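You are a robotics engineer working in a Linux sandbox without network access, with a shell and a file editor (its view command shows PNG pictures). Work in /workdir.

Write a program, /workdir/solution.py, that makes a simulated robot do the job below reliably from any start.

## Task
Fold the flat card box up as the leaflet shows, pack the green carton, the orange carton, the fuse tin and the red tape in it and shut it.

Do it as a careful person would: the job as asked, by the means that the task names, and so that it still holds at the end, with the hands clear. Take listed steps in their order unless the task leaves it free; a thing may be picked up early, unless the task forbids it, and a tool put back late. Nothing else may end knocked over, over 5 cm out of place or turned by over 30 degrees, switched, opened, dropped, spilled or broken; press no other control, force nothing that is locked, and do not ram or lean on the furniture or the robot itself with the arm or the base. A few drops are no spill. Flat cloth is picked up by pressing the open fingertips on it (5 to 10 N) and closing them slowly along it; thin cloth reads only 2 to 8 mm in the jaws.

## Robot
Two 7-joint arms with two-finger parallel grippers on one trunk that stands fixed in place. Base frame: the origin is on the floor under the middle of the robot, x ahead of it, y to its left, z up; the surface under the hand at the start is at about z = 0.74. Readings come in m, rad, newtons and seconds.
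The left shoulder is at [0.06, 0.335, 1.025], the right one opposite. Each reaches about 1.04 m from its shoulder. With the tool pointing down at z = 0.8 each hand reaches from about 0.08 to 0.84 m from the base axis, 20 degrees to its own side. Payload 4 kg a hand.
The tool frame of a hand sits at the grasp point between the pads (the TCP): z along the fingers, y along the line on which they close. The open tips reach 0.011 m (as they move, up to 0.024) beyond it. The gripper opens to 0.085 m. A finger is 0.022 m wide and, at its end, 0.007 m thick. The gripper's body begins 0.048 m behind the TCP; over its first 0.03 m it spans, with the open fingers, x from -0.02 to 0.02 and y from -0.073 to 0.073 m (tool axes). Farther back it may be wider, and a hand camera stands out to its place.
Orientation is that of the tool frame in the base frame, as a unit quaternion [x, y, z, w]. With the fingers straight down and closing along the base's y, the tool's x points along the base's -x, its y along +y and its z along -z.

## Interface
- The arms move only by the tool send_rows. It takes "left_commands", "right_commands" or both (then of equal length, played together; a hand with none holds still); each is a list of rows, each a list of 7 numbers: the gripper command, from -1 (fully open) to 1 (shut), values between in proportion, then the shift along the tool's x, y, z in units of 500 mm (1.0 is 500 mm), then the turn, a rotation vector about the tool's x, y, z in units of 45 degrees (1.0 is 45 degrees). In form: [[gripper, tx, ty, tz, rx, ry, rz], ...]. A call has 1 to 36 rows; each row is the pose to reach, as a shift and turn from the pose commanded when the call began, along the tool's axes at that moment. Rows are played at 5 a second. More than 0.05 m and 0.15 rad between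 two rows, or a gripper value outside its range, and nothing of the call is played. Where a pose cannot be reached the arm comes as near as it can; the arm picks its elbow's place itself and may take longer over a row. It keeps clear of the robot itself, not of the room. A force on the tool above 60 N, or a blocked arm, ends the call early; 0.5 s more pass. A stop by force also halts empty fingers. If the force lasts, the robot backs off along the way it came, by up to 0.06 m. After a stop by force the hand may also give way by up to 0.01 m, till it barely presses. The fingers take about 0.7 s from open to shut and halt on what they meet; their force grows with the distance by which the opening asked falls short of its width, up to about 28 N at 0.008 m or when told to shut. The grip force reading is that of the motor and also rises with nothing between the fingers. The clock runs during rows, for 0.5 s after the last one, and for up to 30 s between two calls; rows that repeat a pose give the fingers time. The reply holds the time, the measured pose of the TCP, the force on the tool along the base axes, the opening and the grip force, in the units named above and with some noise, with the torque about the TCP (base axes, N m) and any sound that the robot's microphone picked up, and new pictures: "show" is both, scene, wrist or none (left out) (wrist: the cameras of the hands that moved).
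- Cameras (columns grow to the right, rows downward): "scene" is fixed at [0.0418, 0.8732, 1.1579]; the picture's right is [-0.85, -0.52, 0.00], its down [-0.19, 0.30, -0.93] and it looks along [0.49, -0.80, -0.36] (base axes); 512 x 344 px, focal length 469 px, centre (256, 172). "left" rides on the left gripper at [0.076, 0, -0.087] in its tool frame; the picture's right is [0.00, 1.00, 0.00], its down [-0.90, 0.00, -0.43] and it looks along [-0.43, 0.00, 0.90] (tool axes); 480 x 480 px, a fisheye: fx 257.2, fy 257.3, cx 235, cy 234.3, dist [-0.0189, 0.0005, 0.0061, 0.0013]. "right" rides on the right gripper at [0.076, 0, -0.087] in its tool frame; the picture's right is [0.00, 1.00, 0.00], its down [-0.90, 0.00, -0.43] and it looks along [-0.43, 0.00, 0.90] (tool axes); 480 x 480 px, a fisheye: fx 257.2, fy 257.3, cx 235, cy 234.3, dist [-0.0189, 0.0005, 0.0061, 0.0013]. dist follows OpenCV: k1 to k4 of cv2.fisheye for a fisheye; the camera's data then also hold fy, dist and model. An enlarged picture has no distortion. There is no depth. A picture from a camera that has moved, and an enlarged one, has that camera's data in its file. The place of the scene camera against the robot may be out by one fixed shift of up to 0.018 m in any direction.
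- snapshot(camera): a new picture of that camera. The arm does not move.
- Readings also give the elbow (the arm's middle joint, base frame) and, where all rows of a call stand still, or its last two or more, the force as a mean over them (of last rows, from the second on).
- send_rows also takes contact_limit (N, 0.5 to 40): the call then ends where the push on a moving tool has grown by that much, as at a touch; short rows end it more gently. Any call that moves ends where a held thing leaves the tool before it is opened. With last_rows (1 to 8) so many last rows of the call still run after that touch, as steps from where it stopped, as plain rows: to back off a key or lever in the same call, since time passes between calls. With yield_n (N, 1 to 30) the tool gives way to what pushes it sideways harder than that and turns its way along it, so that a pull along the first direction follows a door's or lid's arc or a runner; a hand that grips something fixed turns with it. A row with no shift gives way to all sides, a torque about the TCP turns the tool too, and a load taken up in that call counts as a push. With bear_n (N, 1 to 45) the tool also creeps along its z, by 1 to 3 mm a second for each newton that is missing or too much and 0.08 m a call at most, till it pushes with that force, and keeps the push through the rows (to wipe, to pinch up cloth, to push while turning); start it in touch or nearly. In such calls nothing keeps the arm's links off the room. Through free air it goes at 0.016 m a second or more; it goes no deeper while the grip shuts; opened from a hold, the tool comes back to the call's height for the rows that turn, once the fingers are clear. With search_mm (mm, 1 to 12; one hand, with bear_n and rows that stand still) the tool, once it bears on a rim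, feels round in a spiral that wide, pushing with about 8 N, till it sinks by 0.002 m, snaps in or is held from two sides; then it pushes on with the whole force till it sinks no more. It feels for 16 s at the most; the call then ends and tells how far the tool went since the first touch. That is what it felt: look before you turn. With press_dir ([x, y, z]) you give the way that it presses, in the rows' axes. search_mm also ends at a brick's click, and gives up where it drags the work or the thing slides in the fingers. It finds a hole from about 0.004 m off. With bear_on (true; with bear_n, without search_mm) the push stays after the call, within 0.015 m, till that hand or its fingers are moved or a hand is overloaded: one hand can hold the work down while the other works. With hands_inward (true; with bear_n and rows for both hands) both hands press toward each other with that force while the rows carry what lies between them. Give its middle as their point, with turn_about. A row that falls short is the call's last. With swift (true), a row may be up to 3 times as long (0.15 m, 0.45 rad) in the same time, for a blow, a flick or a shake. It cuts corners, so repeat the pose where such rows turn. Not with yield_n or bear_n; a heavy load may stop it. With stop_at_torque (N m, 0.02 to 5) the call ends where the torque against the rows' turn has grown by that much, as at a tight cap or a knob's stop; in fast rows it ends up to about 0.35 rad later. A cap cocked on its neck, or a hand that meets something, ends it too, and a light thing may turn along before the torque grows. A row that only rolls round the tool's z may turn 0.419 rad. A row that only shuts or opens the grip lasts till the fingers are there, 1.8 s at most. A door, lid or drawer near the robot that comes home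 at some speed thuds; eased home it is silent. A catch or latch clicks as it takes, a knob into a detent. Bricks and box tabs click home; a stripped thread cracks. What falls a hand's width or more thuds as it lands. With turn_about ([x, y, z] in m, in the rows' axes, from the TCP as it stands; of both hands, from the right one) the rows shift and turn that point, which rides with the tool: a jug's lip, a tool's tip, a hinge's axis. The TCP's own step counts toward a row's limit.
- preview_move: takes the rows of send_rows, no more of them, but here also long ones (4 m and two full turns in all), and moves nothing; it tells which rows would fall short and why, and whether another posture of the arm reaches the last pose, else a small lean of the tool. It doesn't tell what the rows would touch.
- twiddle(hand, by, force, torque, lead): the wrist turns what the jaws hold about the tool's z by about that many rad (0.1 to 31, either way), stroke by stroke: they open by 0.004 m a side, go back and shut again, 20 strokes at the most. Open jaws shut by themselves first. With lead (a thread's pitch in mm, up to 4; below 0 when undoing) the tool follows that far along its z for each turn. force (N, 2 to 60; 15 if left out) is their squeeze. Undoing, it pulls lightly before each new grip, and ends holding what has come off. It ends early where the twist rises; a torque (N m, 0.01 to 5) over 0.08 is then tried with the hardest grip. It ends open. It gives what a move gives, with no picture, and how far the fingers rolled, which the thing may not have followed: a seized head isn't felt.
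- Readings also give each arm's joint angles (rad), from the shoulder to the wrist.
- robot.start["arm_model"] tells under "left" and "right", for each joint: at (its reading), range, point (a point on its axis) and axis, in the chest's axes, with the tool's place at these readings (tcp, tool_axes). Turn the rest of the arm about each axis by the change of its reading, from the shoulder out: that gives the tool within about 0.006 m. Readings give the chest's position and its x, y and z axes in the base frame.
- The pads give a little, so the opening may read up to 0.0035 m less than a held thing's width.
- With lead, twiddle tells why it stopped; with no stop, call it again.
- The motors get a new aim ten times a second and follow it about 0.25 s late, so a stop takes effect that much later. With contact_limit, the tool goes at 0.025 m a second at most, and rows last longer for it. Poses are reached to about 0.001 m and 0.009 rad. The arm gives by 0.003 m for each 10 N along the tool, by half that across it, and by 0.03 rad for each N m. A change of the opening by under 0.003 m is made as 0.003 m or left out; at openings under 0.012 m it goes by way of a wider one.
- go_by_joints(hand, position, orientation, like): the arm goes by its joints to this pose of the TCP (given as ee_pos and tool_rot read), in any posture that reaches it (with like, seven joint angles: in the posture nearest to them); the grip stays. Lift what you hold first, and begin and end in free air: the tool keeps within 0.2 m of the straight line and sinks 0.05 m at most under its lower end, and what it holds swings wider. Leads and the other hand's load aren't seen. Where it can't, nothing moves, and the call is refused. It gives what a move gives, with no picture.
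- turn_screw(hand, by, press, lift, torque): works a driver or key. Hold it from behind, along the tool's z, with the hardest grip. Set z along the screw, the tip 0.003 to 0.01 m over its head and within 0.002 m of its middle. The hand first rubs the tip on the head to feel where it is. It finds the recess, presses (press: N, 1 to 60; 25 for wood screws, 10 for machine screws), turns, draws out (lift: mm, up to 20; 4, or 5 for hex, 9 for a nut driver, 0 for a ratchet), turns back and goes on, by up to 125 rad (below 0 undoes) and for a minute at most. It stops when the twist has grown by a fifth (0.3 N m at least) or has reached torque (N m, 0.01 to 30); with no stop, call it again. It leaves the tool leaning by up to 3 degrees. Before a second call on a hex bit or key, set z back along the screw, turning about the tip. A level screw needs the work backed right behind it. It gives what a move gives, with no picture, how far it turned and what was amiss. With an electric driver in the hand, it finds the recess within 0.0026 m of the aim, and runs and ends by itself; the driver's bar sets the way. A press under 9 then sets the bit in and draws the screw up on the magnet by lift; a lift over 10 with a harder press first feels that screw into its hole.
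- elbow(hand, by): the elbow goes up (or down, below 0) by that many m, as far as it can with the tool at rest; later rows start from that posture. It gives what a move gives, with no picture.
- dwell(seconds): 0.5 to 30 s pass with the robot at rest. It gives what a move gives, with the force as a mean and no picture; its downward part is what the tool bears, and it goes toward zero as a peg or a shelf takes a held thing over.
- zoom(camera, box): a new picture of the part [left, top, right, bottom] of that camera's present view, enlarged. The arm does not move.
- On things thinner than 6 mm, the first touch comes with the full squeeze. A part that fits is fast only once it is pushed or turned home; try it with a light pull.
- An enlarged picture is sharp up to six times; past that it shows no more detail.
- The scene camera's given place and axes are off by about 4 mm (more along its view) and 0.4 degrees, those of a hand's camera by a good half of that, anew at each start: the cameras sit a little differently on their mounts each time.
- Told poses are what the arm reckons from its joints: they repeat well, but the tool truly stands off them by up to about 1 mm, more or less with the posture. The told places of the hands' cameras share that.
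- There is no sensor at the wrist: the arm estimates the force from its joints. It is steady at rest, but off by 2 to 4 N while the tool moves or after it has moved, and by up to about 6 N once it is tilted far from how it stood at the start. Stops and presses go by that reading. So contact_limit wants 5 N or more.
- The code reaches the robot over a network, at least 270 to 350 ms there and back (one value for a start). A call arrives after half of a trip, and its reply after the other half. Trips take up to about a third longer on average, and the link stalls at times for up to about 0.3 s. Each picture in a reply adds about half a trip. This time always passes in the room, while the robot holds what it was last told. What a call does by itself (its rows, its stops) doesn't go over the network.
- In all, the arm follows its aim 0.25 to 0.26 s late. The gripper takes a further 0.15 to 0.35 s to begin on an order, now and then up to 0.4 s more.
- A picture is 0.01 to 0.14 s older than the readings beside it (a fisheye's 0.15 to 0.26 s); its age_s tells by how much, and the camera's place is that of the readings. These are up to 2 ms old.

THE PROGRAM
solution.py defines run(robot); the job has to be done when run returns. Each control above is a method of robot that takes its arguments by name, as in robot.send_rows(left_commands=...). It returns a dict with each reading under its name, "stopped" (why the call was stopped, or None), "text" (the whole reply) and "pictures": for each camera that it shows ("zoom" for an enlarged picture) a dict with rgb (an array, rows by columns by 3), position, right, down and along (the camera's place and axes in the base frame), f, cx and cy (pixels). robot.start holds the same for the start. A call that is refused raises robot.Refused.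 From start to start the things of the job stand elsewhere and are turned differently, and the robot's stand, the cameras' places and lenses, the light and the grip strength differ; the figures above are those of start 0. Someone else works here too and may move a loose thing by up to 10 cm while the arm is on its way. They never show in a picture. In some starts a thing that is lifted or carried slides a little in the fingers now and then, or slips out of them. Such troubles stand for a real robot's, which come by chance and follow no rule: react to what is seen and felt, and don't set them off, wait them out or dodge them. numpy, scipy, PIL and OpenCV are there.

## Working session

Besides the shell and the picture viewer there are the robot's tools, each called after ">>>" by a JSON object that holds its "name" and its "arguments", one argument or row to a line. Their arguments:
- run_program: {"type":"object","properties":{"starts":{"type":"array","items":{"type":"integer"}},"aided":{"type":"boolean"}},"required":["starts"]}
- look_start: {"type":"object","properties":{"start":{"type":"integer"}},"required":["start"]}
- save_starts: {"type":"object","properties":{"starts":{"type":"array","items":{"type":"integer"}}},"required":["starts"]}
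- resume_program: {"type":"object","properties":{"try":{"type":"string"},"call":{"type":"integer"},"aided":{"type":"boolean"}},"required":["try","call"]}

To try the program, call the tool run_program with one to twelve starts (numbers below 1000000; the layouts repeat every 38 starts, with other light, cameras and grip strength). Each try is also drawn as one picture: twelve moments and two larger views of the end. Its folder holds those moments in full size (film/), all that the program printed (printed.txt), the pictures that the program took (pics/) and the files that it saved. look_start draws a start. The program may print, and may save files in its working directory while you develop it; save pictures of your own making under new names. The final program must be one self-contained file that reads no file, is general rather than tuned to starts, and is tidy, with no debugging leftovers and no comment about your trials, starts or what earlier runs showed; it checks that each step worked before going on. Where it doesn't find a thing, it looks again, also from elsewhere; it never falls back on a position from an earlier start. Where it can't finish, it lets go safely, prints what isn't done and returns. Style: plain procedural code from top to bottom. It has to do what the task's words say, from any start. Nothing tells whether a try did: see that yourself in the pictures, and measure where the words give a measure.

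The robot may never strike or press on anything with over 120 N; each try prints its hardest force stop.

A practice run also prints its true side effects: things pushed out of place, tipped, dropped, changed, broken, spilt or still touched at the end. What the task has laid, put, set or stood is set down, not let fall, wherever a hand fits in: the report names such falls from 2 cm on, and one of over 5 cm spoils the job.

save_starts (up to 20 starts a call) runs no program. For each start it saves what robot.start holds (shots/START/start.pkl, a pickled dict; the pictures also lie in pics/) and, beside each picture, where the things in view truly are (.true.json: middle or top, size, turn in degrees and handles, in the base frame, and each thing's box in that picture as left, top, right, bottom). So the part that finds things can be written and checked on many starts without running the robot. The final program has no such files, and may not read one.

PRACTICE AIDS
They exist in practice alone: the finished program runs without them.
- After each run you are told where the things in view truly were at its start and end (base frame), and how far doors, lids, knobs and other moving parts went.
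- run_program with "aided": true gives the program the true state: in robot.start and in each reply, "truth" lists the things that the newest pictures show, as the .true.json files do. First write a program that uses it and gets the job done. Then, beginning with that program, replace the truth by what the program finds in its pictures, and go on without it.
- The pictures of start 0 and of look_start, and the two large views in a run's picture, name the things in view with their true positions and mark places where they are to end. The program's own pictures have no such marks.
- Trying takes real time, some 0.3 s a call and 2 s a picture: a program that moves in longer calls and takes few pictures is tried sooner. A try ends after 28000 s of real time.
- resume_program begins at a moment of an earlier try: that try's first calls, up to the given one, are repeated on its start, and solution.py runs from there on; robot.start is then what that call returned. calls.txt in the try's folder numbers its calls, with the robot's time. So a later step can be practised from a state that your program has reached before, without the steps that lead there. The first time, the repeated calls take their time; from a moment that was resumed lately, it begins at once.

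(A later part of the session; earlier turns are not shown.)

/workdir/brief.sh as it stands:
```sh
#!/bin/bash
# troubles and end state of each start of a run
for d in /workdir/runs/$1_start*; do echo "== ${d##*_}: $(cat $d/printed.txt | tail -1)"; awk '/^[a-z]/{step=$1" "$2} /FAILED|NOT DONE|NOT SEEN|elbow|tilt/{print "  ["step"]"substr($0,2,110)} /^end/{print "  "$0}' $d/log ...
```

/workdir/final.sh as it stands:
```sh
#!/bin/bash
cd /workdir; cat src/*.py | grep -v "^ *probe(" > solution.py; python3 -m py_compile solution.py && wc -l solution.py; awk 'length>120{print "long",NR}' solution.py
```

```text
truly, parts that move: flat card box right side turns from 90 (shut) to 0 (open) degrees: 0 at the start, 0 to 160.3 on the way, 89.4 at the end; flat card box front wall turns from 90 (shut) to 0 (open) degrees: -0 at the start, -0 to 90.6 on the way, 89.3 at the end; flat card box back wall turns from 90 (shut) to 0 (open) degrees: -0 at the start, -0.1 to 90.8 on the way, 87.2 at the end; flat card box wall top turns from 90 (shut) to 0 (open) degrees: -0 at the start, -0 to 119.1 on the way, 92.3 at the end; flat card box right front ear turns from 90 (shut) to 0 (open) degrees: -0 at the start, -76.4 to 162.3 on the way, 89.6 at the end; flat card box right back ear turns from 90 (shut) to 0 (open) degrees: 0 at the start, -76.3 to 172 on the way, 89.3 at the end; flat card box inner wall turns from 90 (shut) to 0 (open) degrees: 0 at the start, 0 to 109.4 on the way, 86.8 at the end; flat card box left side turns from 90 (shut) to 0 (open) degrees: 0 at the start, 0 to 160.6 on the way, 89.4 at the end
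The box is folded, packed and shut.

start 3004: the program ran to its end; ended at 848 s after 360 calls; force stops 0; side effects: none; picture: runs/084_start3004/film.png
truly, at the start (base frame, m): flat card box middle [0.487, 0.085, 0.741], turned 47.0 degrees; green carton middle [0.436, -0.254, 0.765], turned -55.0 degrees; flat card box inside top [0.486, 0.086, 0.743], turned 47.0 degrees; orange carton middle [0.367, -0.302, 0.763], turned -55.0 degrees; fuse tin middle [0.369, -0.158, 0.761], turned -145.0 degrees; red tape middle [0.3, -0.206, 0.76], turned -145.0 degrees; flat card box right side middle [0.569, 0.171, 0.741], turned to 0.0 degrees (shut 90.0, open 0.0); flat card box front wall middle [0.563, 0.013, 0.741], turned to -0.0 degrees (shut 90.0, open 0.0); flat card box right front ear middle [0.646, 0.098, 0.741], turned to -0.0 degrees (shut 90.0, open 0.0); flat card box wall top middle [0.582, -0.005, 0.741], turned to -0.0 degrees (shut 90.0, open 0.0); flat card box back wall middle [0.411, 0.156, 0.741], turned to -0.0 degrees (shut 90.0, open 0.0); flat card box right back ear middle [0.493, 0.242, 0.741], turned to 0.0 degrees (shut 90.0, open 0.0); flat card box inner wall middle [0.601, -0.022, 0.741], turned to 0.0 degrees (shut 90.0, open 0.0); flat card box left side middle [0.406, -0.002, 0.741], turned to 0.0 degrees (shut 90.0, open 0.0); flat card box left front ear middle [0.483, -0.075, 0.741], turned to -0.0 degrees (shut 90.0, open 0.0); flat card box left back ear middle [0.33, 0.069, 0.741], turned to 0.0 degrees (shut 90.0, open 0.0)
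truly, at the end (base frame, m): flat card box middle [0.514, 0.042, 0.741], turned 1.0 degrees; flat card box inside top [0.514, 0.044, 0.743], turned 1.0 degrees; fuse tin middle [0.474, 0.016, 0.753], turned -54.0 degrees; flat card box wall top middle [0.515, -0.037, 0.786], turned to 93.0 degrees (shut 90.0, open 0.0); flat card box front wall middle [0.515, -0.04, 0.764], turned to 89.4 degrees (shut 90.0, open 0.0); flat card box lid flap middle [0.515, -0.028, 0.769], turned to 86.8 degrees (shut 90.0, open 0.0); flat card box inner wall middle [0.515, -0.033, 0.764], turned to 86.1 degrees (shut 90.0, open 0.0); flat card box lid middle [0.514, 0.049, 0.787], turned to 92.6 degrees (shut 90.0, open 0.0); flat card box right lid wing middle [0.604, 0.047, 0.77], turned to 97.7 degrees (shut 90.0, open 0.0); flat card box left lid wing middle [0.424, 0.045, 0.77], turned to 96.4 degrees (shut 90.0, open 0.0); flat card box right side middle [0.611, 0.043, 0.764], turned to 89.5 degrees (shut 90.0, open 0.0); flat card box left side middle [0.417, 0.04, 0.764], turned to 89.5 degrees (shut 90.0, open 0.0); flat card box back wall middle [0.513, 0.125, 0.764], turned to 87.2 degrees (shut 90.0, open 0.0); flat card box right back ear middle [0.584, 0.122, 0.764], turned to 89.4 degrees (shut 90.0, open 0.0); flat card box left back ear middle [0.442, 0.119, 0.764], turned to 89.4 degrees (shut 90.0, open 0.0); small goods board middle [0.366, -0.227, 0.745], turned -145.0 degrees
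truly, parts that move: flat card box right side turns from 90 (shut) to 0 (open) degrees: 0 at the start, 0 to 160.2 on the way, 89.5 at the end; flat card box front wall turns from 90 (shut) to 0 (open) degrees: -0 at the start, -0 to 90.7 on the way, 89.4 at the end; flat card box right front ear turns from 90 (shut) to 0 (open) degrees: -0 at the start, -76.2 to 162.1 on the way, 89.6 at the end; flat card box wall top turns from 90 (shut) to 0 (open) degrees: -0 at the start, -0 to 116.8 on the way, 93 at the end; flat card box back wall turns from 90 (shut) to 0 (open) degrees: -0 at the start, -0.1 to 90.8 on the way, 87.2 at the end; flat card box right back ear turns from 90 (shut) to 0 (open) degrees: 0 at the start, -76.1 to 172 on the way, 89.4 at the end; flat card box inner wall turns from 90 (shut) to 0 (open) degrees: 0 at the start, 0 to 110.2 on the way, 86.1 at the end; flat card box left side turns from 90 (shut) to 0 (open) degrees: 0 at the start, 0 to 160.7 on the way, 89.5 at the end
The box is folded, packed and shut.

start 3117: the program ran to its end; ended at 887 s after 362 calls; force stops 0; side effects: none; picture: runs/084_start3117/film.png
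truly, at the start (base frame, m): flat card box middle [0.507, -0.042, 0.741], turned -90.0 degrees; green carton middle [0.488, -0.256, 0.765], turned 6.0 degrees; flat card box inside top [0.508, -0.042, 0.743], turned -90.0 degrees; orange carton middle [0.496, -0.339, 0.763], turned 6.0 degrees; fuse tin middle [0.372, -0.267, 0.761], turned -84.0 degrees; red tape middle [0.38, -0.351, 0.76], turned -84.0 degrees; flat card box wall top middle [0.376, -0.042, 0.741], turned to -0.0 degrees (shut 90.0, open 0.0); flat card box inner wall middle [0.351, -0.042, 0.741], turned to 0.0 degrees (shut 90.0, open 0.0); flat card box front wall middle [0.402, -0.042, 0.741], turned to -0.0 degrees (shut 90.0, open 0.0); small goods board middle [0.431, -0.303, 0.745], turned -84.0 degrees; flat card box left front ear middle [0.4, 0.077, 0.741], turned to -0.0 degrees (shut 90.0, open 0.0); flat card box right front ear middle [0.4, -0.161, 0.741], turned to -0.0 degrees (shut 90.0, open 0.0); flat card box left side middle [0.507, 0.077, 0.741], turned to 0.0 degrees (shut 90.0, open 0.0); flat card box right side middle [0.506, -0.161, 0.741], turned to 0.0 degrees (shut 90.0, open 0.0); flat card box back wall middle [0.611, -0.042, 0.741], turned to -0.0 degrees (shut 90.0, open 0.0); flat card box left back ear middle [0.611, 0.076, 0.741], turned to 0.0 degrees (shut 90.0, open 0.0)
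truly, at the end (base frame, m): flat card box middle [0.511, 0.026, 0.741], turned 1.0 degrees; flat card box inside top [0.511, 0.028, 0.743], turned 1.0 degrees; flat card box wall top middle [0.512, -0.053, 0.786], turned to 92.4 degrees (shut 90.0, open 0.0); flat card box front wall middle [0.512, -0.056, 0.764], turned to 89.3 degrees (shut 90.0, open 0.0); flat card box lid flap middle [0.512, -0.044, 0.769], turned to 86.8 degrees (shut 90.0, open 0.0); flat card box inner wall middle [0.512, -0.049, 0.764], turned to 86.7 degrees (shut 90.0, open 0.0); flat card box lid middle [0.511, 0.033, 0.787], turned to 92.6 degrees (shut 90.0, open 0.0); flat card box left lid wing middle [0.421, 0.029, 0.77], turned to 97.2 degrees (shut 90.0, open 0.0); flat card box right lid wing middle [0.601, 0.031, 0.77], turned to 97.7 degrees (shut 90.0, open 0.0); flat card box left side middle [0.414, 0.025, 0.764], turned to 89.4 degrees (shut 90.0, open 0.0); flat card box right side middle [0.608, 0.027, 0.764], turned to 89.4 degrees (shut 90.0, open 0.0); flat card box back wall middle [0.51, 0.109, 0.764], turned to 87.2 degrees (shut 90.0, open 0.0); flat card box left back ear middle [0.438, 0.103, 0.764], turned to 89.3 degrees (shut 90.0, open 0.0); flat card box right back ear middle [0.581, 0.105, 0.764], turned to 89.3 degrees (shut 90.0, open 0.0); small goods board middle [0.431, -0.304, 0.745], turned -84.0 degrees; box leaflet middle [0.945, -0.007, 0.873], turned -91.0 degrees
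truly, parts that move: flat card box wall top turns from 90 (shut) to 0 (open) degrees: -0 at the start, -0 to 119 on the way, 92.4 at the end; flat card box inner wall turns from 90 (shut) to 0 (open) degrees: 0 at the start, -0.6 to 107.3 on the way, 86.7 at the end; flat card box front wall turns from 90 (shut) to 0 (open) degrees: -0 at the start, -0 to 90.7 on the way, 89.3 at the end; flat card box left front ear turns from 90 (shut) to 0 (open) degrees: -0 at the start, -78.6 to 165.3 on the way, 89.6 at the end; flat card box right front ear turns from 90 (shut) to 0 (open) degrees: -0 at the start, -76.3 to 162.7 on the way, 89.6 at the end; flat card box left side turns from 90 (shut) to 0 (open) degrees: 0 at the start, 0 to 160.8 on the way, 89.4 at the end; flat card box right side turns from 90 (shut) to 0 (open) degrees: 0 at the start, 0 to 160.2 on the way, 89.4 at the end; flat card box back wall turns from 90 (shut) to 0 (open) degrees: -0 at the start, -0.3 to 90.7 on the way, 87.2 at the end
The box is folded, packed and shut.

start 3230: the program ran to its end; ended at 925 s after 395 calls; force stops 0; side effects: none; picture: runs/084_start3230/film.png
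truly, at the start (base frame, m): flat card box middle [0.536, 0.192, 0.741], turned -12.0 degrees; green carton middle [0.474, -0.293, 0.765], turned -124.0 degrees; flat card box inside top [0.537, 0.194, 0.743], turned -12.0 degrees; orange carton middle [0.404, -0.246, 0.763], turned -124.0 degrees; fuse tin middle [0.539, -0.196, 0.761], turned 146.0 degrees; red tape middle [0.469, -0.149, 0.76], turned 146.0 degrees; small goods board middle [0.473, -0.218, 0.745], turned 146.0 degrees; flat card box left front ear middle [0.398, 0.112, 0.741], turned to -0.0 degrees (shut 90.0, open 0.0); flat card box front wall middle [0.515, 0.09, 0.741], turned to -0.0 degrees (shut 90.0, open 0.0); flat card box wall top middle [0.51, 0.065, 0.741], turned to -0.0 degrees (shut 90.0, open 0.0); flat card box inner wall middle [0.504, 0.04, 0.741], turned to 0.0 degrees (shut 90.0, open 0.0); flat card box left side middle [0.42, 0.217, 0.741], turned to 0.0 degrees (shut 90.0, open 0.0); flat card box right front ear middle [0.631, 0.063, 0.741], turned to -0.0 degrees (shut 90.0, open 0.0); flat card box left back ear middle [0.441, 0.318, 0.741], turned to 0.0 degrees (shut 90.0, open 0.0); flat card box right side middle [0.653, 0.168, 0.741], turned to 0.0 degrees (shut 90.0, open 0.0); flat card box back wall middle [0.558, 0.294, 0.741], turned to -0.0 degrees (shut 90.0, open 0.0)
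truly, at the end (base frame, m): flat card box middle [0.51, 0.024, 0.741], turned 2.0 degrees; flat card box inside top [0.51, 0.025, 0.743], turned 2.0 degrees; flat card box wall top middle [0.512, -0.055, 0.786], turned to 93.1 degrees (shut 90.0, open 0.0); flat card box front wall middle [0.512, -0.058, 0.764], turned to 89.4 degrees (shut 90.0, open 0.0); flat card box inner wall middle [0.512, -0.051, 0.764], turned to 86.0 degrees (shut 90.0, open 0.0); flat card box lid flap middle [0.512, -0.047, 0.766], turned to 86.0 degrees (shut 90.0, open 0.0); flat card box lid middle [0.509, 0.031, 0.785], turned to 93.6 degrees (shut 90.0, open 0.0); flat card box right lid wing middle [0.599, 0.031, 0.768], turned to 98.0 degrees (shut 90.0, open 0.0); small goods board middle [0.473, -0.218, 0.745], turned 146.0 degrees; flat card box left lid wing middle [0.42, 0.025, 0.768], turned to 96.9 degrees (shut 90.0, open 0.0); flat card box right side middle [0.606, 0.026, 0.764], turned to 89.5 degrees (shut 90.0, open 0.0); flat card box left side middle [0.413, 0.021, 0.764], turned to 89.5 degrees (shut 90.0, open 0.0); flat card box back wall middle [0.507, 0.106, 0.764], turned to 87.3 degrees (shut 90.0, open 0.0); flat card box right back ear middle [0.579, 0.104, 0.764], turned to 89.4 degrees (shut 90.0, open 0.0); flat card box left back ear middle [0.436, 0.1, 0.764], turned to 89.4 degrees (shut 90.0, open 0.0); blue t-shirt middle [0.702, 0.635, 0.786], its own corners (two of the hem, then the upper outer ends) [[0.66, 0.537, 0.742], [0.678, 0.568, 0.741], [0.742, 0.538, 0.77], [0.728, 0.539, 0.744]], the middle of its top edge [0.724, 0.693, 0.819], 12% lying open
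truly, parts that move: flat card box left front ear turns from 90 (shut) to 0 (open) degrees: -0 at the start, -78.4 to 163.7 on the way, 89.6 at the end; flat card box front wall turns from 90 (shut) to 0 (open) degrees: -0 at the start, -0 to 90.6 on the way, 89.4 at the end; flat card box wall top turns from 90 (shut) to 0 (open) degrees: -0 at the start, -0 to 118.4 on the way, 93.1 at the end; flat card box inner wall turns from 90 (shut) to 0 (open) degrees: 0 at the start, 0 to 109.5 on the way, 86 at the end; flat card box left side turns from 90 (shut) to 0 (open) degrees: 0 at the start, 0 to 160.8 on the way, 89.5 at the end; flat card box right front ear turns from 90 (shut) to 0 (open) degrees: -0 at the start, -75.4 to 163.2 on the way, 89.6 at the end; flat card box left back ear turns from 90 (shut) to 0 (open) degrees: 0 at the start, -78.4 to 172 on the way, 89.4 at the end; flat card box right side turns from 90 (shut) to 0 (open) degrees: 0 at the start, 0 to 160.1 on the way, 89.5 at the end
The box is folded, packed and shut.

start 3343: the program ran to its end; ended at 869 s after 361 calls; force stops 0; side effects: none; picture: runs/084_start3343/film.png
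truly, at the start (base frame, m): flat card box middle [0.478, 0.135, 0.741], turned -9.0 degrees; green carton middle [0.36, -0.237, 0.765], turned 95.0 degrees; flat card box inside top [0.478, 0.137, 0.743], turned -9.0 degrees; orange carton middle [0.443, -0.231, 0.763], turned 95.0 degrees; fuse tin middle [0.369, -0.354, 0.761], turned 5.0 degrees; red tape middle [0.452, -0.347, 0.76], turned 5.0 degrees; flat card box front wall middle [0.462, 0.032, 0.741], turned to -0.0 degrees (shut 90.0, open 0.0); flat card box wall top middle [0.458, 0.007, 0.741], turned to -0.0 degrees (shut 90.0, open 0.0); flat card box inner wall middle [0.454, -0.019, 0.741], turned to 0.0 degrees (shut 90.0, open 0.0); flat card box left front ear middle [0.344, 0.048, 0.741], turned to -0.0 degrees (shut 90.0, open 0.0); flat card box right front ear middle [0.579, 0.012, 0.741], turned to -0.0 degrees (shut 90.0, open 0.0); flat card box left side middle [0.36, 0.153, 0.741], turned to 0.0 degrees (shut 90.0, open 0.0); flat card box right side middle [0.596, 0.117, 0.741], turned to 0.0 degrees (shut 90.0, open 0.0); flat card box back wall middle [0.494, 0.238, 0.741], turned to -0.0 degrees (shut 90.0, open 0.0); flat card box left back ear middle [0.376, 0.256, 0.741], turned to 0.0 degrees (shut 90.0, open 0.0); flat card box right back ear middle [0.611, 0.22, 0.741], turned to 0.0 degrees (shut 90.0, open 0.0)
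truly, at the end (base frame, m): flat card box middle [0.513, 0.027, 0.741], turned 0.0 degrees; green carton middle [0.473, 0.059, 0.757], turned 0.0 degrees; flat card box inside top [0.513, 0.029, 0.743], turned 0.0 degrees; flat card box wall top middle [0.514, -0.052, 0.786], turned to 93.4 degrees (shut 90.0, open 0.0); flat card box lid flap middle [0.514, -0.043, 0.769], turned to 87.0 degrees (shut 90.0, open 0.0); flat card box front wall middle [0.514, -0.055, 0.764], turned to 89.4 degrees (shut 90.0, open 0.0); flat card box inner wall middle [0.514, -0.048, 0.764], turned to 85.7 degrees (shut 90.0, open 0.0); flat card box lid middle [0.513, 0.034, 0.787], turned to 92.4 degrees (shut 90.0, open 0.0); flat card box right lid wing middle [0.603, 0.032, 0.77], turned to 97.9 degrees (shut 90.0, open 0.0); flat card box left lid wing middle [0.423, 0.031, 0.77], turned to 96.3 degrees (shut 90.0, open 0.0); flat card box right side middle [0.61, 0.028, 0.764], turned to 89.6 degrees (shut 90.0, open 0.0); flat card box left side middle [0.417, 0.026, 0.764], turned to 89.6 degrees (shut 90.0, open 0.0); flat card box back wall middle [0.513, 0.11, 0.764], turned to 87.2 degrees (shut 90.0, open 0.0); flat card box right back ear middle [0.584, 0.106, 0.764], turned to 89.4 degrees (shut 90.0, open 0.0); flat card box left back ear middle [0.442, 0.105, 0.764], turned to 89.4 degrees (shut 90.0, open 0.0); small goods board middle [0.406, -0.296, 0.745], turned 5.0 degrees
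truly, parts that move: flat card box front wall turns from 90 (shut) to 0 (open) degrees: -0 at the start, -0 to 90.7 on the way, 89.4 at the end; flat card box wall top turns from 90 (shut) to 0 (open) degrees: -0 at the start, -0 to 117.5 on the way, 93.4 at the end; flat card box inner wall turns from 90 (shut) to 0 (open) degrees: 0 at the start, 0 to 109.2 on the way, 85.7 at the end; flat card box left front ear turns from 90 (shut) to 0 (open) degrees: -0 at the start, -78.7 to 163.1 on the way, 89.6 at the end; flat card box right front ear turns from 90 (shut) to 0 (open) degrees: -0 at the start, -75.8 to 161.9 on the way, 89.6 at the end; flat card box left side turns from 90 (shut) to 0 (open) degrees: 0 at the start, 0 to 160.8 on the way, 89.6 at the end; flat card box right side turns from 90 (shut) to 0 (open) degrees: 0 at the start, 0 to 160.1 on the way, 89.6 at the end; flat card box back wall turns from 90 (shut) to 0 (open) degrees: -0 at the start, -0.1 to 90.7 on the way, 87.2 at the end
The box is folded, packed and shut.

start 3456: the program ran to its end; ended at 1009 s after 407 calls; force stops 0; side effects: none; picture: runs/084_start3456/film.png
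truly, at the start (base frame, m): flat card box middle [0.436, 0.038, 0.741], turned -102.0 degrees; green carton middle [0.341, -0.297, 0.765], turned 163.0 degrees; flat card box inside top [0.438, 0.038, 0.743], turned -102.0 degrees; orange carton middle [0.365, -0.216, 0.763], turned 163.0 degrees; fuse tin middle [0.453, -0.33, 0.761], turned 73.0 degrees; red tape middle [0.477, -0.25, 0.76], turned 73.0 degrees; flat card box front wall middle [0.334, 0.06, 0.741], turned to -0.0 degrees (shut 90.0, open 0.0); flat card box wall top middle [0.309, 0.065, 0.741], turned to -0.0 degrees (shut 90.0, open 0.0); flat card box inner wall middle [0.284, 0.07, 0.741], turned to 0.0 degrees (shut 90.0, open 0.0); flat card box right front ear middle [0.307, -0.056, 0.741], turned to -0.0 degrees (shut 90.0, open 0.0); flat card box right side middle [0.411, -0.079, 0.741], turned to 0.0 degrees (shut 90.0, open 0.0); flat card box left front ear middle [0.356, 0.177, 0.741], turned to -0.0 degrees (shut 90.0, open 0.0); flat card box left side middle [0.461, 0.155, 0.741], turned to 0.0 degrees (shut 90.0, open 0.0); flat card box back wall middle [0.538, 0.016, 0.741], turned to -0.0 degrees (shut 90.0, open 0.0); flat card box right back ear middle [0.513, -0.1, 0.741], turned to 0.0 degrees (shut 90.0, open 0.0); flat card box left back ear middle [0.562, 0.133, 0.741], turned to 0.0 degrees (shut 90.0, open 0.0)
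truly, at the end (base frame, m): flat card box middle [0.513, 0.028, 0.741], turned 1.0 degrees; flat card box inside top [0.513, 0.029, 0.743], turned 1.0 degrees; orange carton middle [0.555, 0.061, 0.755], turned -179.0 degrees; flat card box wall top middle [0.515, -0.051, 0.786], turned to 93.4 degrees (shut 90.0, open 0.0); flat card box lid flap middle [0.515, -0.043, 0.769], turned to 87.0 degrees (shut 90.0, open 0.0); flat card box front wall middle [0.515, -0.054, 0.764], turned to 89.4 degrees (shut 90.0, open 0.0); flat card box inner wall middle [0.515, -0.047, 0.764], turned to 85.7 degrees (shut 90.0, open 0.0); flat card box lid middle [0.513, 0.035, 0.787], turned to 92.4 degrees (shut 90.0, open 0.0); flat card box right lid wing middle [0.603, 0.033, 0.77], turned to 98.8 degrees (shut 90.0, open 0.0); flat card box left lid wing middle [0.424, 0.03, 0.77], turned to 97.9 degrees (shut 90.0, open 0.0); flat card box right side middle [0.61, 0.029, 0.764], turned to 89.6 degrees (shut 90.0, open 0.0); flat card box left side middle [0.417, 0.026, 0.764], turned to 89.6 degrees (shut 90.0, open 0.0); flat card box back wall middle [0.512, 0.11, 0.764], turned to 87.2 degrees (shut 90.0, open 0.0); flat card box right back ear middle [0.583, 0.107, 0.764], turned to 89.4 degrees (shut 90.0, open 0.0); flat card box left back ear middle [0.441, 0.105, 0.764], turned to 89.4 degrees (shut 90.0, open 0.0); small goods board middle [0.412, -0.274, 0.745], turned 73.0 degrees
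truly, parts that move: flat card box front wall turns from 90 (shut) to 0 (open) degrees: -0 at the start, -0 to 90.6 on the way, 89.4 at the end; flat card box wall top turns from 90 (shut) to 0 (open) degrees: -0 at the start, -0 to 117.5 on the way, 93.4 at the end; flat card box inner wall turns from 90 (shut) to 0 (open) degrees: 0 at the start, 0 to 108 on the way, 85.7 at the end; flat card box right front ear turns from 90 (shut) to 0 (open) degrees: -0 at the start, -78.1 to 163.2 on the way, 89.6 at the end; flat card box right side turns from 90 (shut) to 0 (open) degrees: 0 at the start, 0 to 160.7 on the way, 89.6 at the end; flat card box left front ear turns from 90 (shut) to 0 (open) degrees: -0 at the start, -78.9 to 164.4 on the way, 89.6 at the end; flat card box left side turns from 90 (shut) to 0 (open) degrees: 0 at the start, 0 to 161 on the way, 89.6 at the end; flat card box back wall turns from 90 (shut) to 0 (open) degrees: -0 at the start, -0.1 to 90.8 on the way, 87.2 at the end
The box is folded, packed and shut.

start 3569: the program ran to its end; ended at 909 s after 381 calls; force stops 0; side effects: none; picture: runs/084_start3569/film.png
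truly, at the start (base frame, m): flat card box middle [0.613, 0.089, 0.741], turned 45.0 degrees; green carton middle [0.575, -0.347, 0.765], turned -121.0 degrees; flat card box inside top [0.612, 0.09, 0.743], turned 45.0 degrees; orange carton middle [0.504, -0.303, 0.763], turned -121.0 degrees; fuse tin middle [0.636, -0.247, 0.761], turned 149.0 degrees; red tape middle [0.564, -0.203, 0.76], turned 149.0 degrees; small goods board middle [0.572, -0.272, 0.745], turned 149.0 degrees; flat card box left back ear middle [0.455, 0.077, 0.741], turned to 0.0 degrees (shut 90.0, open 0.0); flat card box left side middle [0.529, 0.004, 0.741], turned to 0.0 degrees (shut 90.0, open 0.0); flat card box left lid wing middle [0.389, 0.155, 0.741], turned to 0.0 degrees (shut 90.0, open 0.0); flat card box back wall middle [0.538, 0.162, 0.741], turned to -0.0 degrees (shut 90.0, open 0.0); flat card box lid middle [0.468, 0.231, 0.741], turned to -0.0 degrees (shut 90.0, open 0.0); flat card box left front ear middle [0.605, -0.071, 0.741], turned to -0.0 degrees (shut 90.0, open 0.0); flat card box front wall middle [0.687, 0.015, 0.741], turned to -0.0 degrees (shut 90.0, open 0.0); flat card box lid flap middle [0.401, 0.298, 0.741], turned to 0.0 degrees (shut 90.0, open 0.0); flat card box right back ear middle [0.622, 0.246, 0.741], turned to 0.0 degrees (shut 90.0, open 0.0)
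truly, at the end (base frame, m): flat card box middle [0.511, 0.03, 0.741], turned 1.0 degrees; flat card box inside top [0.511, 0.032, 0.743], turned 1.0 degrees; flat card box wall top middle [0.513, -0.049, 0.786], turned to 92.3 degrees (shut 90.0, open 0.0); flat card box lid flap middle [0.513, -0.04, 0.769], turned to 86.9 degrees (shut 90.0, open 0.0); flat card box front wall middle [0.513, -0.052, 0.764], turned to 89.4 degrees (shut 90.0, open 0.0); flat card box inner wall middle [0.513, -0.045, 0.764], turned to 86.8 degrees (shut 90.0, open 0.0); flat card box lid middle [0.511, 0.037, 0.787], turned to 92.5 degrees (shut 90.0, open 0.0); flat card box left lid wing middle [0.421, 0.032, 0.77], turned to 95.9 degrees (shut 90.0, open 0.0); flat card box right lid wing middle [0.601, 0.036, 0.77], turned to 97.3 degrees (shut 90.0, open 0.0); flat card box left side middle [0.414, 0.028, 0.764], turned to 89.4 degrees (shut 90.0, open 0.0); flat card box right side middle [0.608, 0.032, 0.764], turned to 89.4 degrees (shut 90.0, open 0.0); flat card box back wall middle [0.509, 0.113, 0.764], turned to 87.2 degrees (shut 90.0, open 0.0); flat card box left back ear middle [0.438, 0.107, 0.764], turned to 89.3 degrees (shut 90.0, open 0.0); flat card box right back ear middle [0.58, 0.11, 0.764], turned to 89.3 degrees (shut 90.0, open 0.0); small goods board middle [0.572, -0.272, 0.745], turned 149.0 degrees
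truly, parts that move: flat card box left back ear turns from 90 (shut) to 0 (open) degrees: 0 at the start, -78.9 to 172 on the way, 89.3 at the end; flat card box left side turns from 90 (shut) to 0 (open) degrees: 0 at the start, 0 to 161.3 on the way, 89.4 at the end; flat card box left lid wing turns from 90 (shut) to 0 (open) degrees: 0 at the start, 0 to 172 on the way, 95.9 at the end; flat card box back wall turns from 90 (shut) to 0 (open) degrees: -0 at the start, -0.1 to 90.7 on the way, 87.2 at the end; flat card box lid turns from 90 (shut) to 0 (open) degrees: -0 at the start, -0.8 to 92.5 on the way, 92.5 at the end; flat card box left front ear turns from 90 (shut) to 0 (open) degrees: -0 at the start, -78.9 to 165.5 on the way, 89.6 at the end; flat card box front wall turns from 90 (shut) to 0 (open) degrees: -0 at the start, -0 to 90.6 on the way, 89.4 at the end; flat card box lid flap turns from 90 (shut) to 0 (open) degrees: 0 at the start, 0 to 112.6 on the way, 86.9 at the end
The box is folded, packed and shut.

start 3682: the program ran to its end; ended at 976 s after 405 calls; force stops 0; side effects: none; picture: runs/084_start3682/film.png
truly, at the start (base frame, m): flat card box middle [0.47, 0.062, 0.741], turned -34.0 degrees; green carton middle [0.454, -0.365, 0.765], turned -77.0 degrees; flat card box inside top [0.471, 0.063, 0.743], turned -34.0 degrees; orange carton middle [0.373, -0.383, 0.763], turned -77.0 degrees; fuse tin middle [0.429, -0.25, 0.761], turned -167.0 degrees; red tape middle [0.347, -0.269, 0.76], turned -167.0 degrees; small goods board middle [0.4, -0.313, 0.745], turned -167.0 degrees; flat card box right side middle [0.569, -0.005, 0.741], turned to 0.0 degrees (shut 90.0, open 0.0); flat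 card box right back ear middle [0.627, 0.081, 0.741], turned to 0.0 degrees (shut 90.0, open 0.0); flat card box back wall middle [0.528, 0.148, 0.741], turned to -0.0 degrees (shut 90.0, open 0.0); flat card box right front ear middle [0.509, -0.093, 0.741], turned to -0.0 degrees (shut 90.0, open 0.0); flat card box front wall middle [0.412, -0.025, 0.741], turned to -0.0 degrees (shut 90.0, open 0.0); flat card box wall top middle [0.397, -0.046, 0.741], turned to -0.0 degrees (shut 90.0, open 0.0); flat card box right lid wing middle [0.676, 0.171, 0.741], turned to 0.0 degrees (shut 90.0, open 0.0); flat card box left side middle [0.371, 0.128, 0.741], turned to 0.0 degrees (shut 90.0, open 0.0); flat card box inner wall middle [0.383, -0.067, 0.741], turned to 0.0 degrees (shut 90.0, open 0.0)
truly, at the end (base frame, m): flat card box middle [0.512, 0.027, 0.741], turned 1.0 degrees; flat card box inside top [0.512, 0.029, 0.743], turned 1.0 degrees; flat card box wall top middle [0.514, -0.051, 0.786], turned to 91.7 degrees (shut 90.0, open 0.0); flat card box front wall middle [0.514, -0.054, 0.764], turned to 89.3 degrees (shut 90.0, open 0.0); flat card box lid flap middle [0.514, -0.043, 0.768], turned to 86.6 degrees (shut 90.0, open 0.0); flat card box inner wall middle [0.514, -0.047, 0.764], turned to 87.4 degrees (shut 90.0, open 0.0); flat card box lid middle [0.512, 0.035, 0.786], turned to 92.9 degrees (shut 90.0, open 0.0); flat card box left lid wing middle [0.423, 0.03, 0.769], turned to 97.8 degrees (shut 90.0, open 0.0); flat card box right lid wing middle [0.602, 0.034, 0.769], turned to 98.1 degrees (shut 90.0, open 0.0); flat card box left side middle [0.416, 0.025, 0.764], turned to 89.3 degrees (shut 90.0, open 0.0); flat card box right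 side middle [0.609, 0.03, 0.764], turned to 89.3 degrees (shut 90.0, open 0.0); flat card box back wall middle [0.51, 0.11, 0.764], turned to 87.2 degrees (shut 90.0, open 0.0); flat card box left back ear middle [0.439, 0.104, 0.764], turned to 89.3 degrees (shut 90.0, open 0.0); flat card box right back ear middle [0.582, 0.108, 0.764], turned to 89.3 degrees (shut 90.0, open 0.0); small goods board middle [0.4, -0.313, 0.745], turned -167.0 degrees; blue t-shirt middle [0.602, 0.585, 0.786], its own corners (two of the hem, then the upper outer ends) [[0.56, 0.486, 0.742], [0.578, 0.518, 0.741], [0.642, 0.488, 0.77], [0.628, 0.489, 0.744]], the middle of its top edge [0.624, 0.643, 0.819], 12% lying open
truly, parts that move: flat card box right side turns from 90 (shut) to 0 (open) degrees: 0 at the start, 0 to 160.3 on the way, 89.3 at the end; flat card box right back ear turns from 90 (shut) to 0 (open) degrees: 0 at the start, -76.5 to 172 on the way, 89.3 at the end; flat card box back wall turns from 90 (shut) to 0 (open) degrees: -0 at the start, -0.2 to 90.7 on the way, 87.2 at the end; flat card box right front ear turns from 90 (shut) to 0 (open) degrees: -0 at the start, -76.5 to 161.4 on the way, 89.6 at the end; flat card box front wall turns from 90 (shut) to 0 (open) degrees: -0 at the start, -0 to 90.7 on the way, 89.3 at the end; flat card box wall top turns from 90 (shut) to 0 (open) degrees: -0 at the start, -0 to 117.7 on the way, 91.7 at the end; flat card box right lid wing turns from 90 (shut) to 0 (open) degrees: 0 at the start, 0 to 172 on the way, 98.1 at the end; flat card box left side turns from 90 (shut) to 0 (open) degrees: 0 at the start, 0 to 161.2 on the way, 89.3 at the end
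The box is folded, packed and shut.
```

```bash
cd /workdir; ./brief.sh 084 14; for d in runs/084_start*; do echo "== ${d##*_}"; awk '/^fold_flap/{f=1} /^raise_back/{f=0} f' $d/log.txt | grep look | tail -1;  awk '/^shut_lid/{f=1} f' $d/log.txt | grep -E "fold|tuck|look" | cut -c1-130; done
```

```text
== start2110: The box is folded, packed and shut.
  [fold_side right] NOT DONE call 40
  [fold_wing right] NOT DONE call 247
  end lid=92 LF=87
== start2801: The box is folded, packed and shut.
  [fold_wing right] NOT DONE call 226
  end lid=93 LF=87
== start3004: The box is folded, packed and shut.
  end lid=93 LF=87
== start3117: The box is folded, packed and shut.
  end lid=93 LF=87
== start3230: The box is folded, packed and shut.
  [pack red] FAILED the fingers missed the red tape call 322
  [pack red] NOT DONE call 329
  [shut_lid call] NOT DONE call 375
  end 
== start3343: The box is folded, packed and shut.
  end lid=92 LF=87
== start3456: The box is folded, packed and shut.
  [fold_side right] NOT DONE call 70
  [fold_wing right] NOT DONE call 246
  end lid=92 LF=87
== start3569: The box is folded, packed and shut.
  [fold_side left] NOT DONE call 38
  end lid=92 LF=87
== start3682: The box is folded, packed and shut.
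  [fold_side left] NOT DONE call 38
  [fold_wing left] NOT DONE call 224
  end lid=93 LF=87
== start770: The box is folded, packed and shut.
  [fold_side right] NOT DONE call 70
  end lid=93 LF=87
== start2110
  look36 l 0.88 e(-0.6,0.4,0.3)  LF57/53
   .folde(-0.8,-3.0,-1.0) F[ -3 -10   6] w0.0 tip[  1 -65  77] BW=85 lid=75 LF=104 LBE=89 RBE=89
   .tucke(-0.8,-5.0,-1.0) F[ -2 -10   8] w0.0 tip[  1 -70  49] lid=85 LF=102
  look51 r 0.82 e(0.2,0.1,-0.1)  BW87/87 lid94/92 LF90/87
  look52 r 0.85 e(0.2,-1.2,-0.2)  BW87/87 lid95/92 LF90/87
== start2801
  look34 l 0.93 e(-0.7,-0.5,0.2)  LF54/54
   .folde(-3.3,-3.3,0.2) F[  0 -10   5] w0.0 tip[  2 -65  77] BW=85 lid=76 LF=101 LBE=89 RBE=89
   .tucke(-3.3,-5.3,0.2) F[ -1 -10   8] w0.0 tip[  1 -69  49] lid=85
  look49 r 0.88 e(-0.4,0.3,-0.1)  BW87/87 lid94/93 LF90/87
  look50 r 0.79 e(-1.5,-0.0,-0.1)  BW87/87 lid93/93 LF90/87
== start3004
  look32 l 0.91 e(-0.4,0.6,0.2)  LF55/53
   .folde(-1.3,-0.4,0.0) F[  1 -11   4] w0.0 tip[  2 -66  76] BW=85 lid=76 LF=112 LBE=89 RBE=89
   .tucke(-1.3,-2.4,0.0) F[  0 -14   8] w0.0 tip[  2 -71  49] lid=85 LF=107
  look47 r 0.87 e(-0.4,1.5,0.2)  BW87/87 lid94/93 LF90/87
  look48 r 0.81 e(-0.7,0.9,0.2)  BW87/87 lid95/93 LF90/87
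== start3117
  look32 l 0.90 e(-1.7,-0.7,-0.1)  LF55/52
   .folde(-2.3,-3.9,-0.2) F[  1 -12   5] w0.0 tip[  2 -66  77] BW=85 lid=77 LF=92 LBE=89 RBE=89
   .tucke(-2.3,-4.9,-0.2) F[  0 -12   6] w0.0 tip[  2 -71  49] lid=86
  look47 r 0.84 e(-1.1,0.2,-0.1)  BW87/87 lid94/93 LF90/87
  look48 r 0.84 e(-0.8,-0.4,-0.1)  BW87/87 lid94/93 LF90/87
== start3230
  look32 l 0.92 e(0.0,0.5,-0.2)  LF54/53
   .folde(-0.1,-1.8,-0.1) F[ -1 -10   5] w0.0 tip[  2 -67  76] BW=85 lid=76 LF=104 LBE=89 RBE=89
   .tucke(-1.1,-3.8,-0.1) F[ -1 -12   8] w0.0 tip[  2 -71  49] lid=85 LF=102
  look50 r 0.85 e(0.1,-0.9,0.1)  BW87/87 lid94/93 LF90/87
  look51 r 0.78 e(0.6,-1.7,0.2)  BW78/87 lid90/93 LF92/87
   .folde(0.4,2.1,0.2) F[0 0 2] w0.0 tip[  0 -62  58] 
   .tucke(0.4,2.1,0.2) F[-2  1  4] w0.0 tip[  0 -63  47] 
  look52 r 0.84 e(0.2,-0.9,0.1)  BW87/87 lid95/94 LF90/86
  look53 r 0.82 e(0.7,-1.6,0.1)  BW87/87 lid94/94 LF90/86
== start3343
  look32 l 0.89 e(-0.2,0.8,-0.5)  LF54/54
   .folde(-0.9,-1.8,-0.7) F[-1 -9  5] w0.0 tip[  2 -65  77] BW=85 lid=75 LF=108 LBE=89 RBE=89
   .tucke(-0.9,-3.8,0.3) F[  0 -11   6] w0.0 tip[  2 -71  49] lid=84 LF=103
  look47 r 0.82 e(0.1,-0.0,-0.2)  BW87/87 lid94/92 LF90/87
  look48 r 0.80 e(-0.4,-0.8,-0.2)  BW87/87 lid95/92 LF90/87
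== start3456
  look36 l 0.83 e(0.8,1.5,0.2)  LF55/53
   .folde(-1.4,-1.4,0.1) F[ 0 -9  3] w0.0 tip[  1 -65  77] BW=85 lid=75 LF=106 LBE=89 RBE=89
   .tucke(-2.4,-3.4,0.1) F[  0 -10   6] w0.0 tip[  1 -70  49] lid=84 LF=103
  look52 r 0.84 e(-0.4,1.3,0.2)  BW87/87 lid94/92 LF90/87
  look53 r 0.83 e(0.2,0.8,0.4)  BW87/87 lid95/92 LF90/87
== start3569
  look34 l 0.92 e(-1.0,-0.5,0.4)  LF55/54
   .folde(-0.7,-1.1,-0.5) F[-1 -8  2] w0.0 tip[  1 -65  77] BW=85 lid=75 LF=113 LBE=89 RBE=89
   .tucke(-0.7,-3.1,0.5) F[ -1 -10   6] w0.0 tip[  1 -70  49] lid=84 LF=111
  look49 r 0.85 e(-1.9,0.7,0.2)  BW87/87 lid92/92 LF90/87
  look50 r 0.83 e(-0.3,-0.4,0.1)  BW87/87 lid95/92 LF90/87
== start3682
  look36 l 0.87 e(-0.9,-0.5,-0.1)  LF55/53
   .folde(-1.9,-2.7,-0.8) F[  1 -10   4] w0.0 tip[  2 -65  76] BW=85 lid=76 LF=106 LBE=89 RBE=89
   .tucke(-1.9,-3.7,0.2) F[ -2 -11  10] w0.0 tip[  2 -70  50] lid=85 LF=102
  look52 r 0.86 e(-1.1,1.5,0.0)  BW87/87 lid94/93 LF90/87
  look53 r 0.81 e(-2.1,1.0,0.1)  BW87/87 lid93/93 LF90/87
== start770
  look34 l 0.88 e(0.4,3.7,-0.7)  LF60/54
   .folde(1.0,-2.0,-0.1) F[ -3 -10   4] w0.0 tip[  1 -66  76] BW=85 lid=76 LF=109 LBE=89 RBE=89
   .tucke(0.0,-4.0,-0.1) F[ -1 -11   4] w0.0 tip[  2 -70  49] lid=85 LF=102
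  look49 r 0.77 e(1.0,-0.6,-0.3)  BW87/87 lid95/93 LF90/87
  look50 r 0.81 e(2.3,-1.3,-0.2)  BW87/87 lid93/93 LF90/87
```

```bash
cd /workdir; rm -rf src_084; cp -r src src_084; awk '/^pack red/{f=1} /^shut_lid/{f=0} f' runs/084_start3230/log.txt | cut -c1-200; sed -n 315,324p runs/084_start3230/calls.txt | cut -c1-200
```

```text
pack red tape call 316
  goods44 R1.01(-0,-1,-2) F0.86(-0,1,-3) G0.62(1,-2,-0;2) O0.42(4,-62,7;1)
   touch 2.7 F 1.9 w74.4 f0
  FAILED the fingers missed the red tape call 322
  look45 r 0.86 e(0.1,-1.0,0.1) (0.511,0.045,1) 
  goods45 F0.98(-1,-1,-3) G0.89(-1,-0,-3;1) O0.87(1,-0,-3;-1)
  goods46 R1.00(1,-0,-0) G0.94(0,1,-3;-0) F0.85(1,1,-3) O0.82(0,-4,-0;-1)
  NOT DONE call 329
  goods47 R1.03(0,-0,-1)
   touch 2.8 F 2.7 w74.4 f0
   took  w52.0 f19 roll 360
  look48 r 0.87 e(0.5,-0.4,-0.0) (0.511,0.045,1) 
   touch -0.4 F 1.9 w52.0 f19
  look49 r 0.87 e(0.1,-1.2,0.1) (0.511,0.045,1) 
  goods49 F0.98(-1,-0,-3) R0.95(1,-1,-3) G0.89(1,-2,1;0) O0.85(1,-1,-3;-1)
315 752.4 s send_rows
316 752.7 s snapshot
317 758.8 s send_rows
318 760.0 s send_rows
319 760.3 s snapshot
320 763.7 s send_rows
321 767.2 s send_rows
322 770.0 s send_rows
323 772.0 s send_rows
324 774.4 s send_rows
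```

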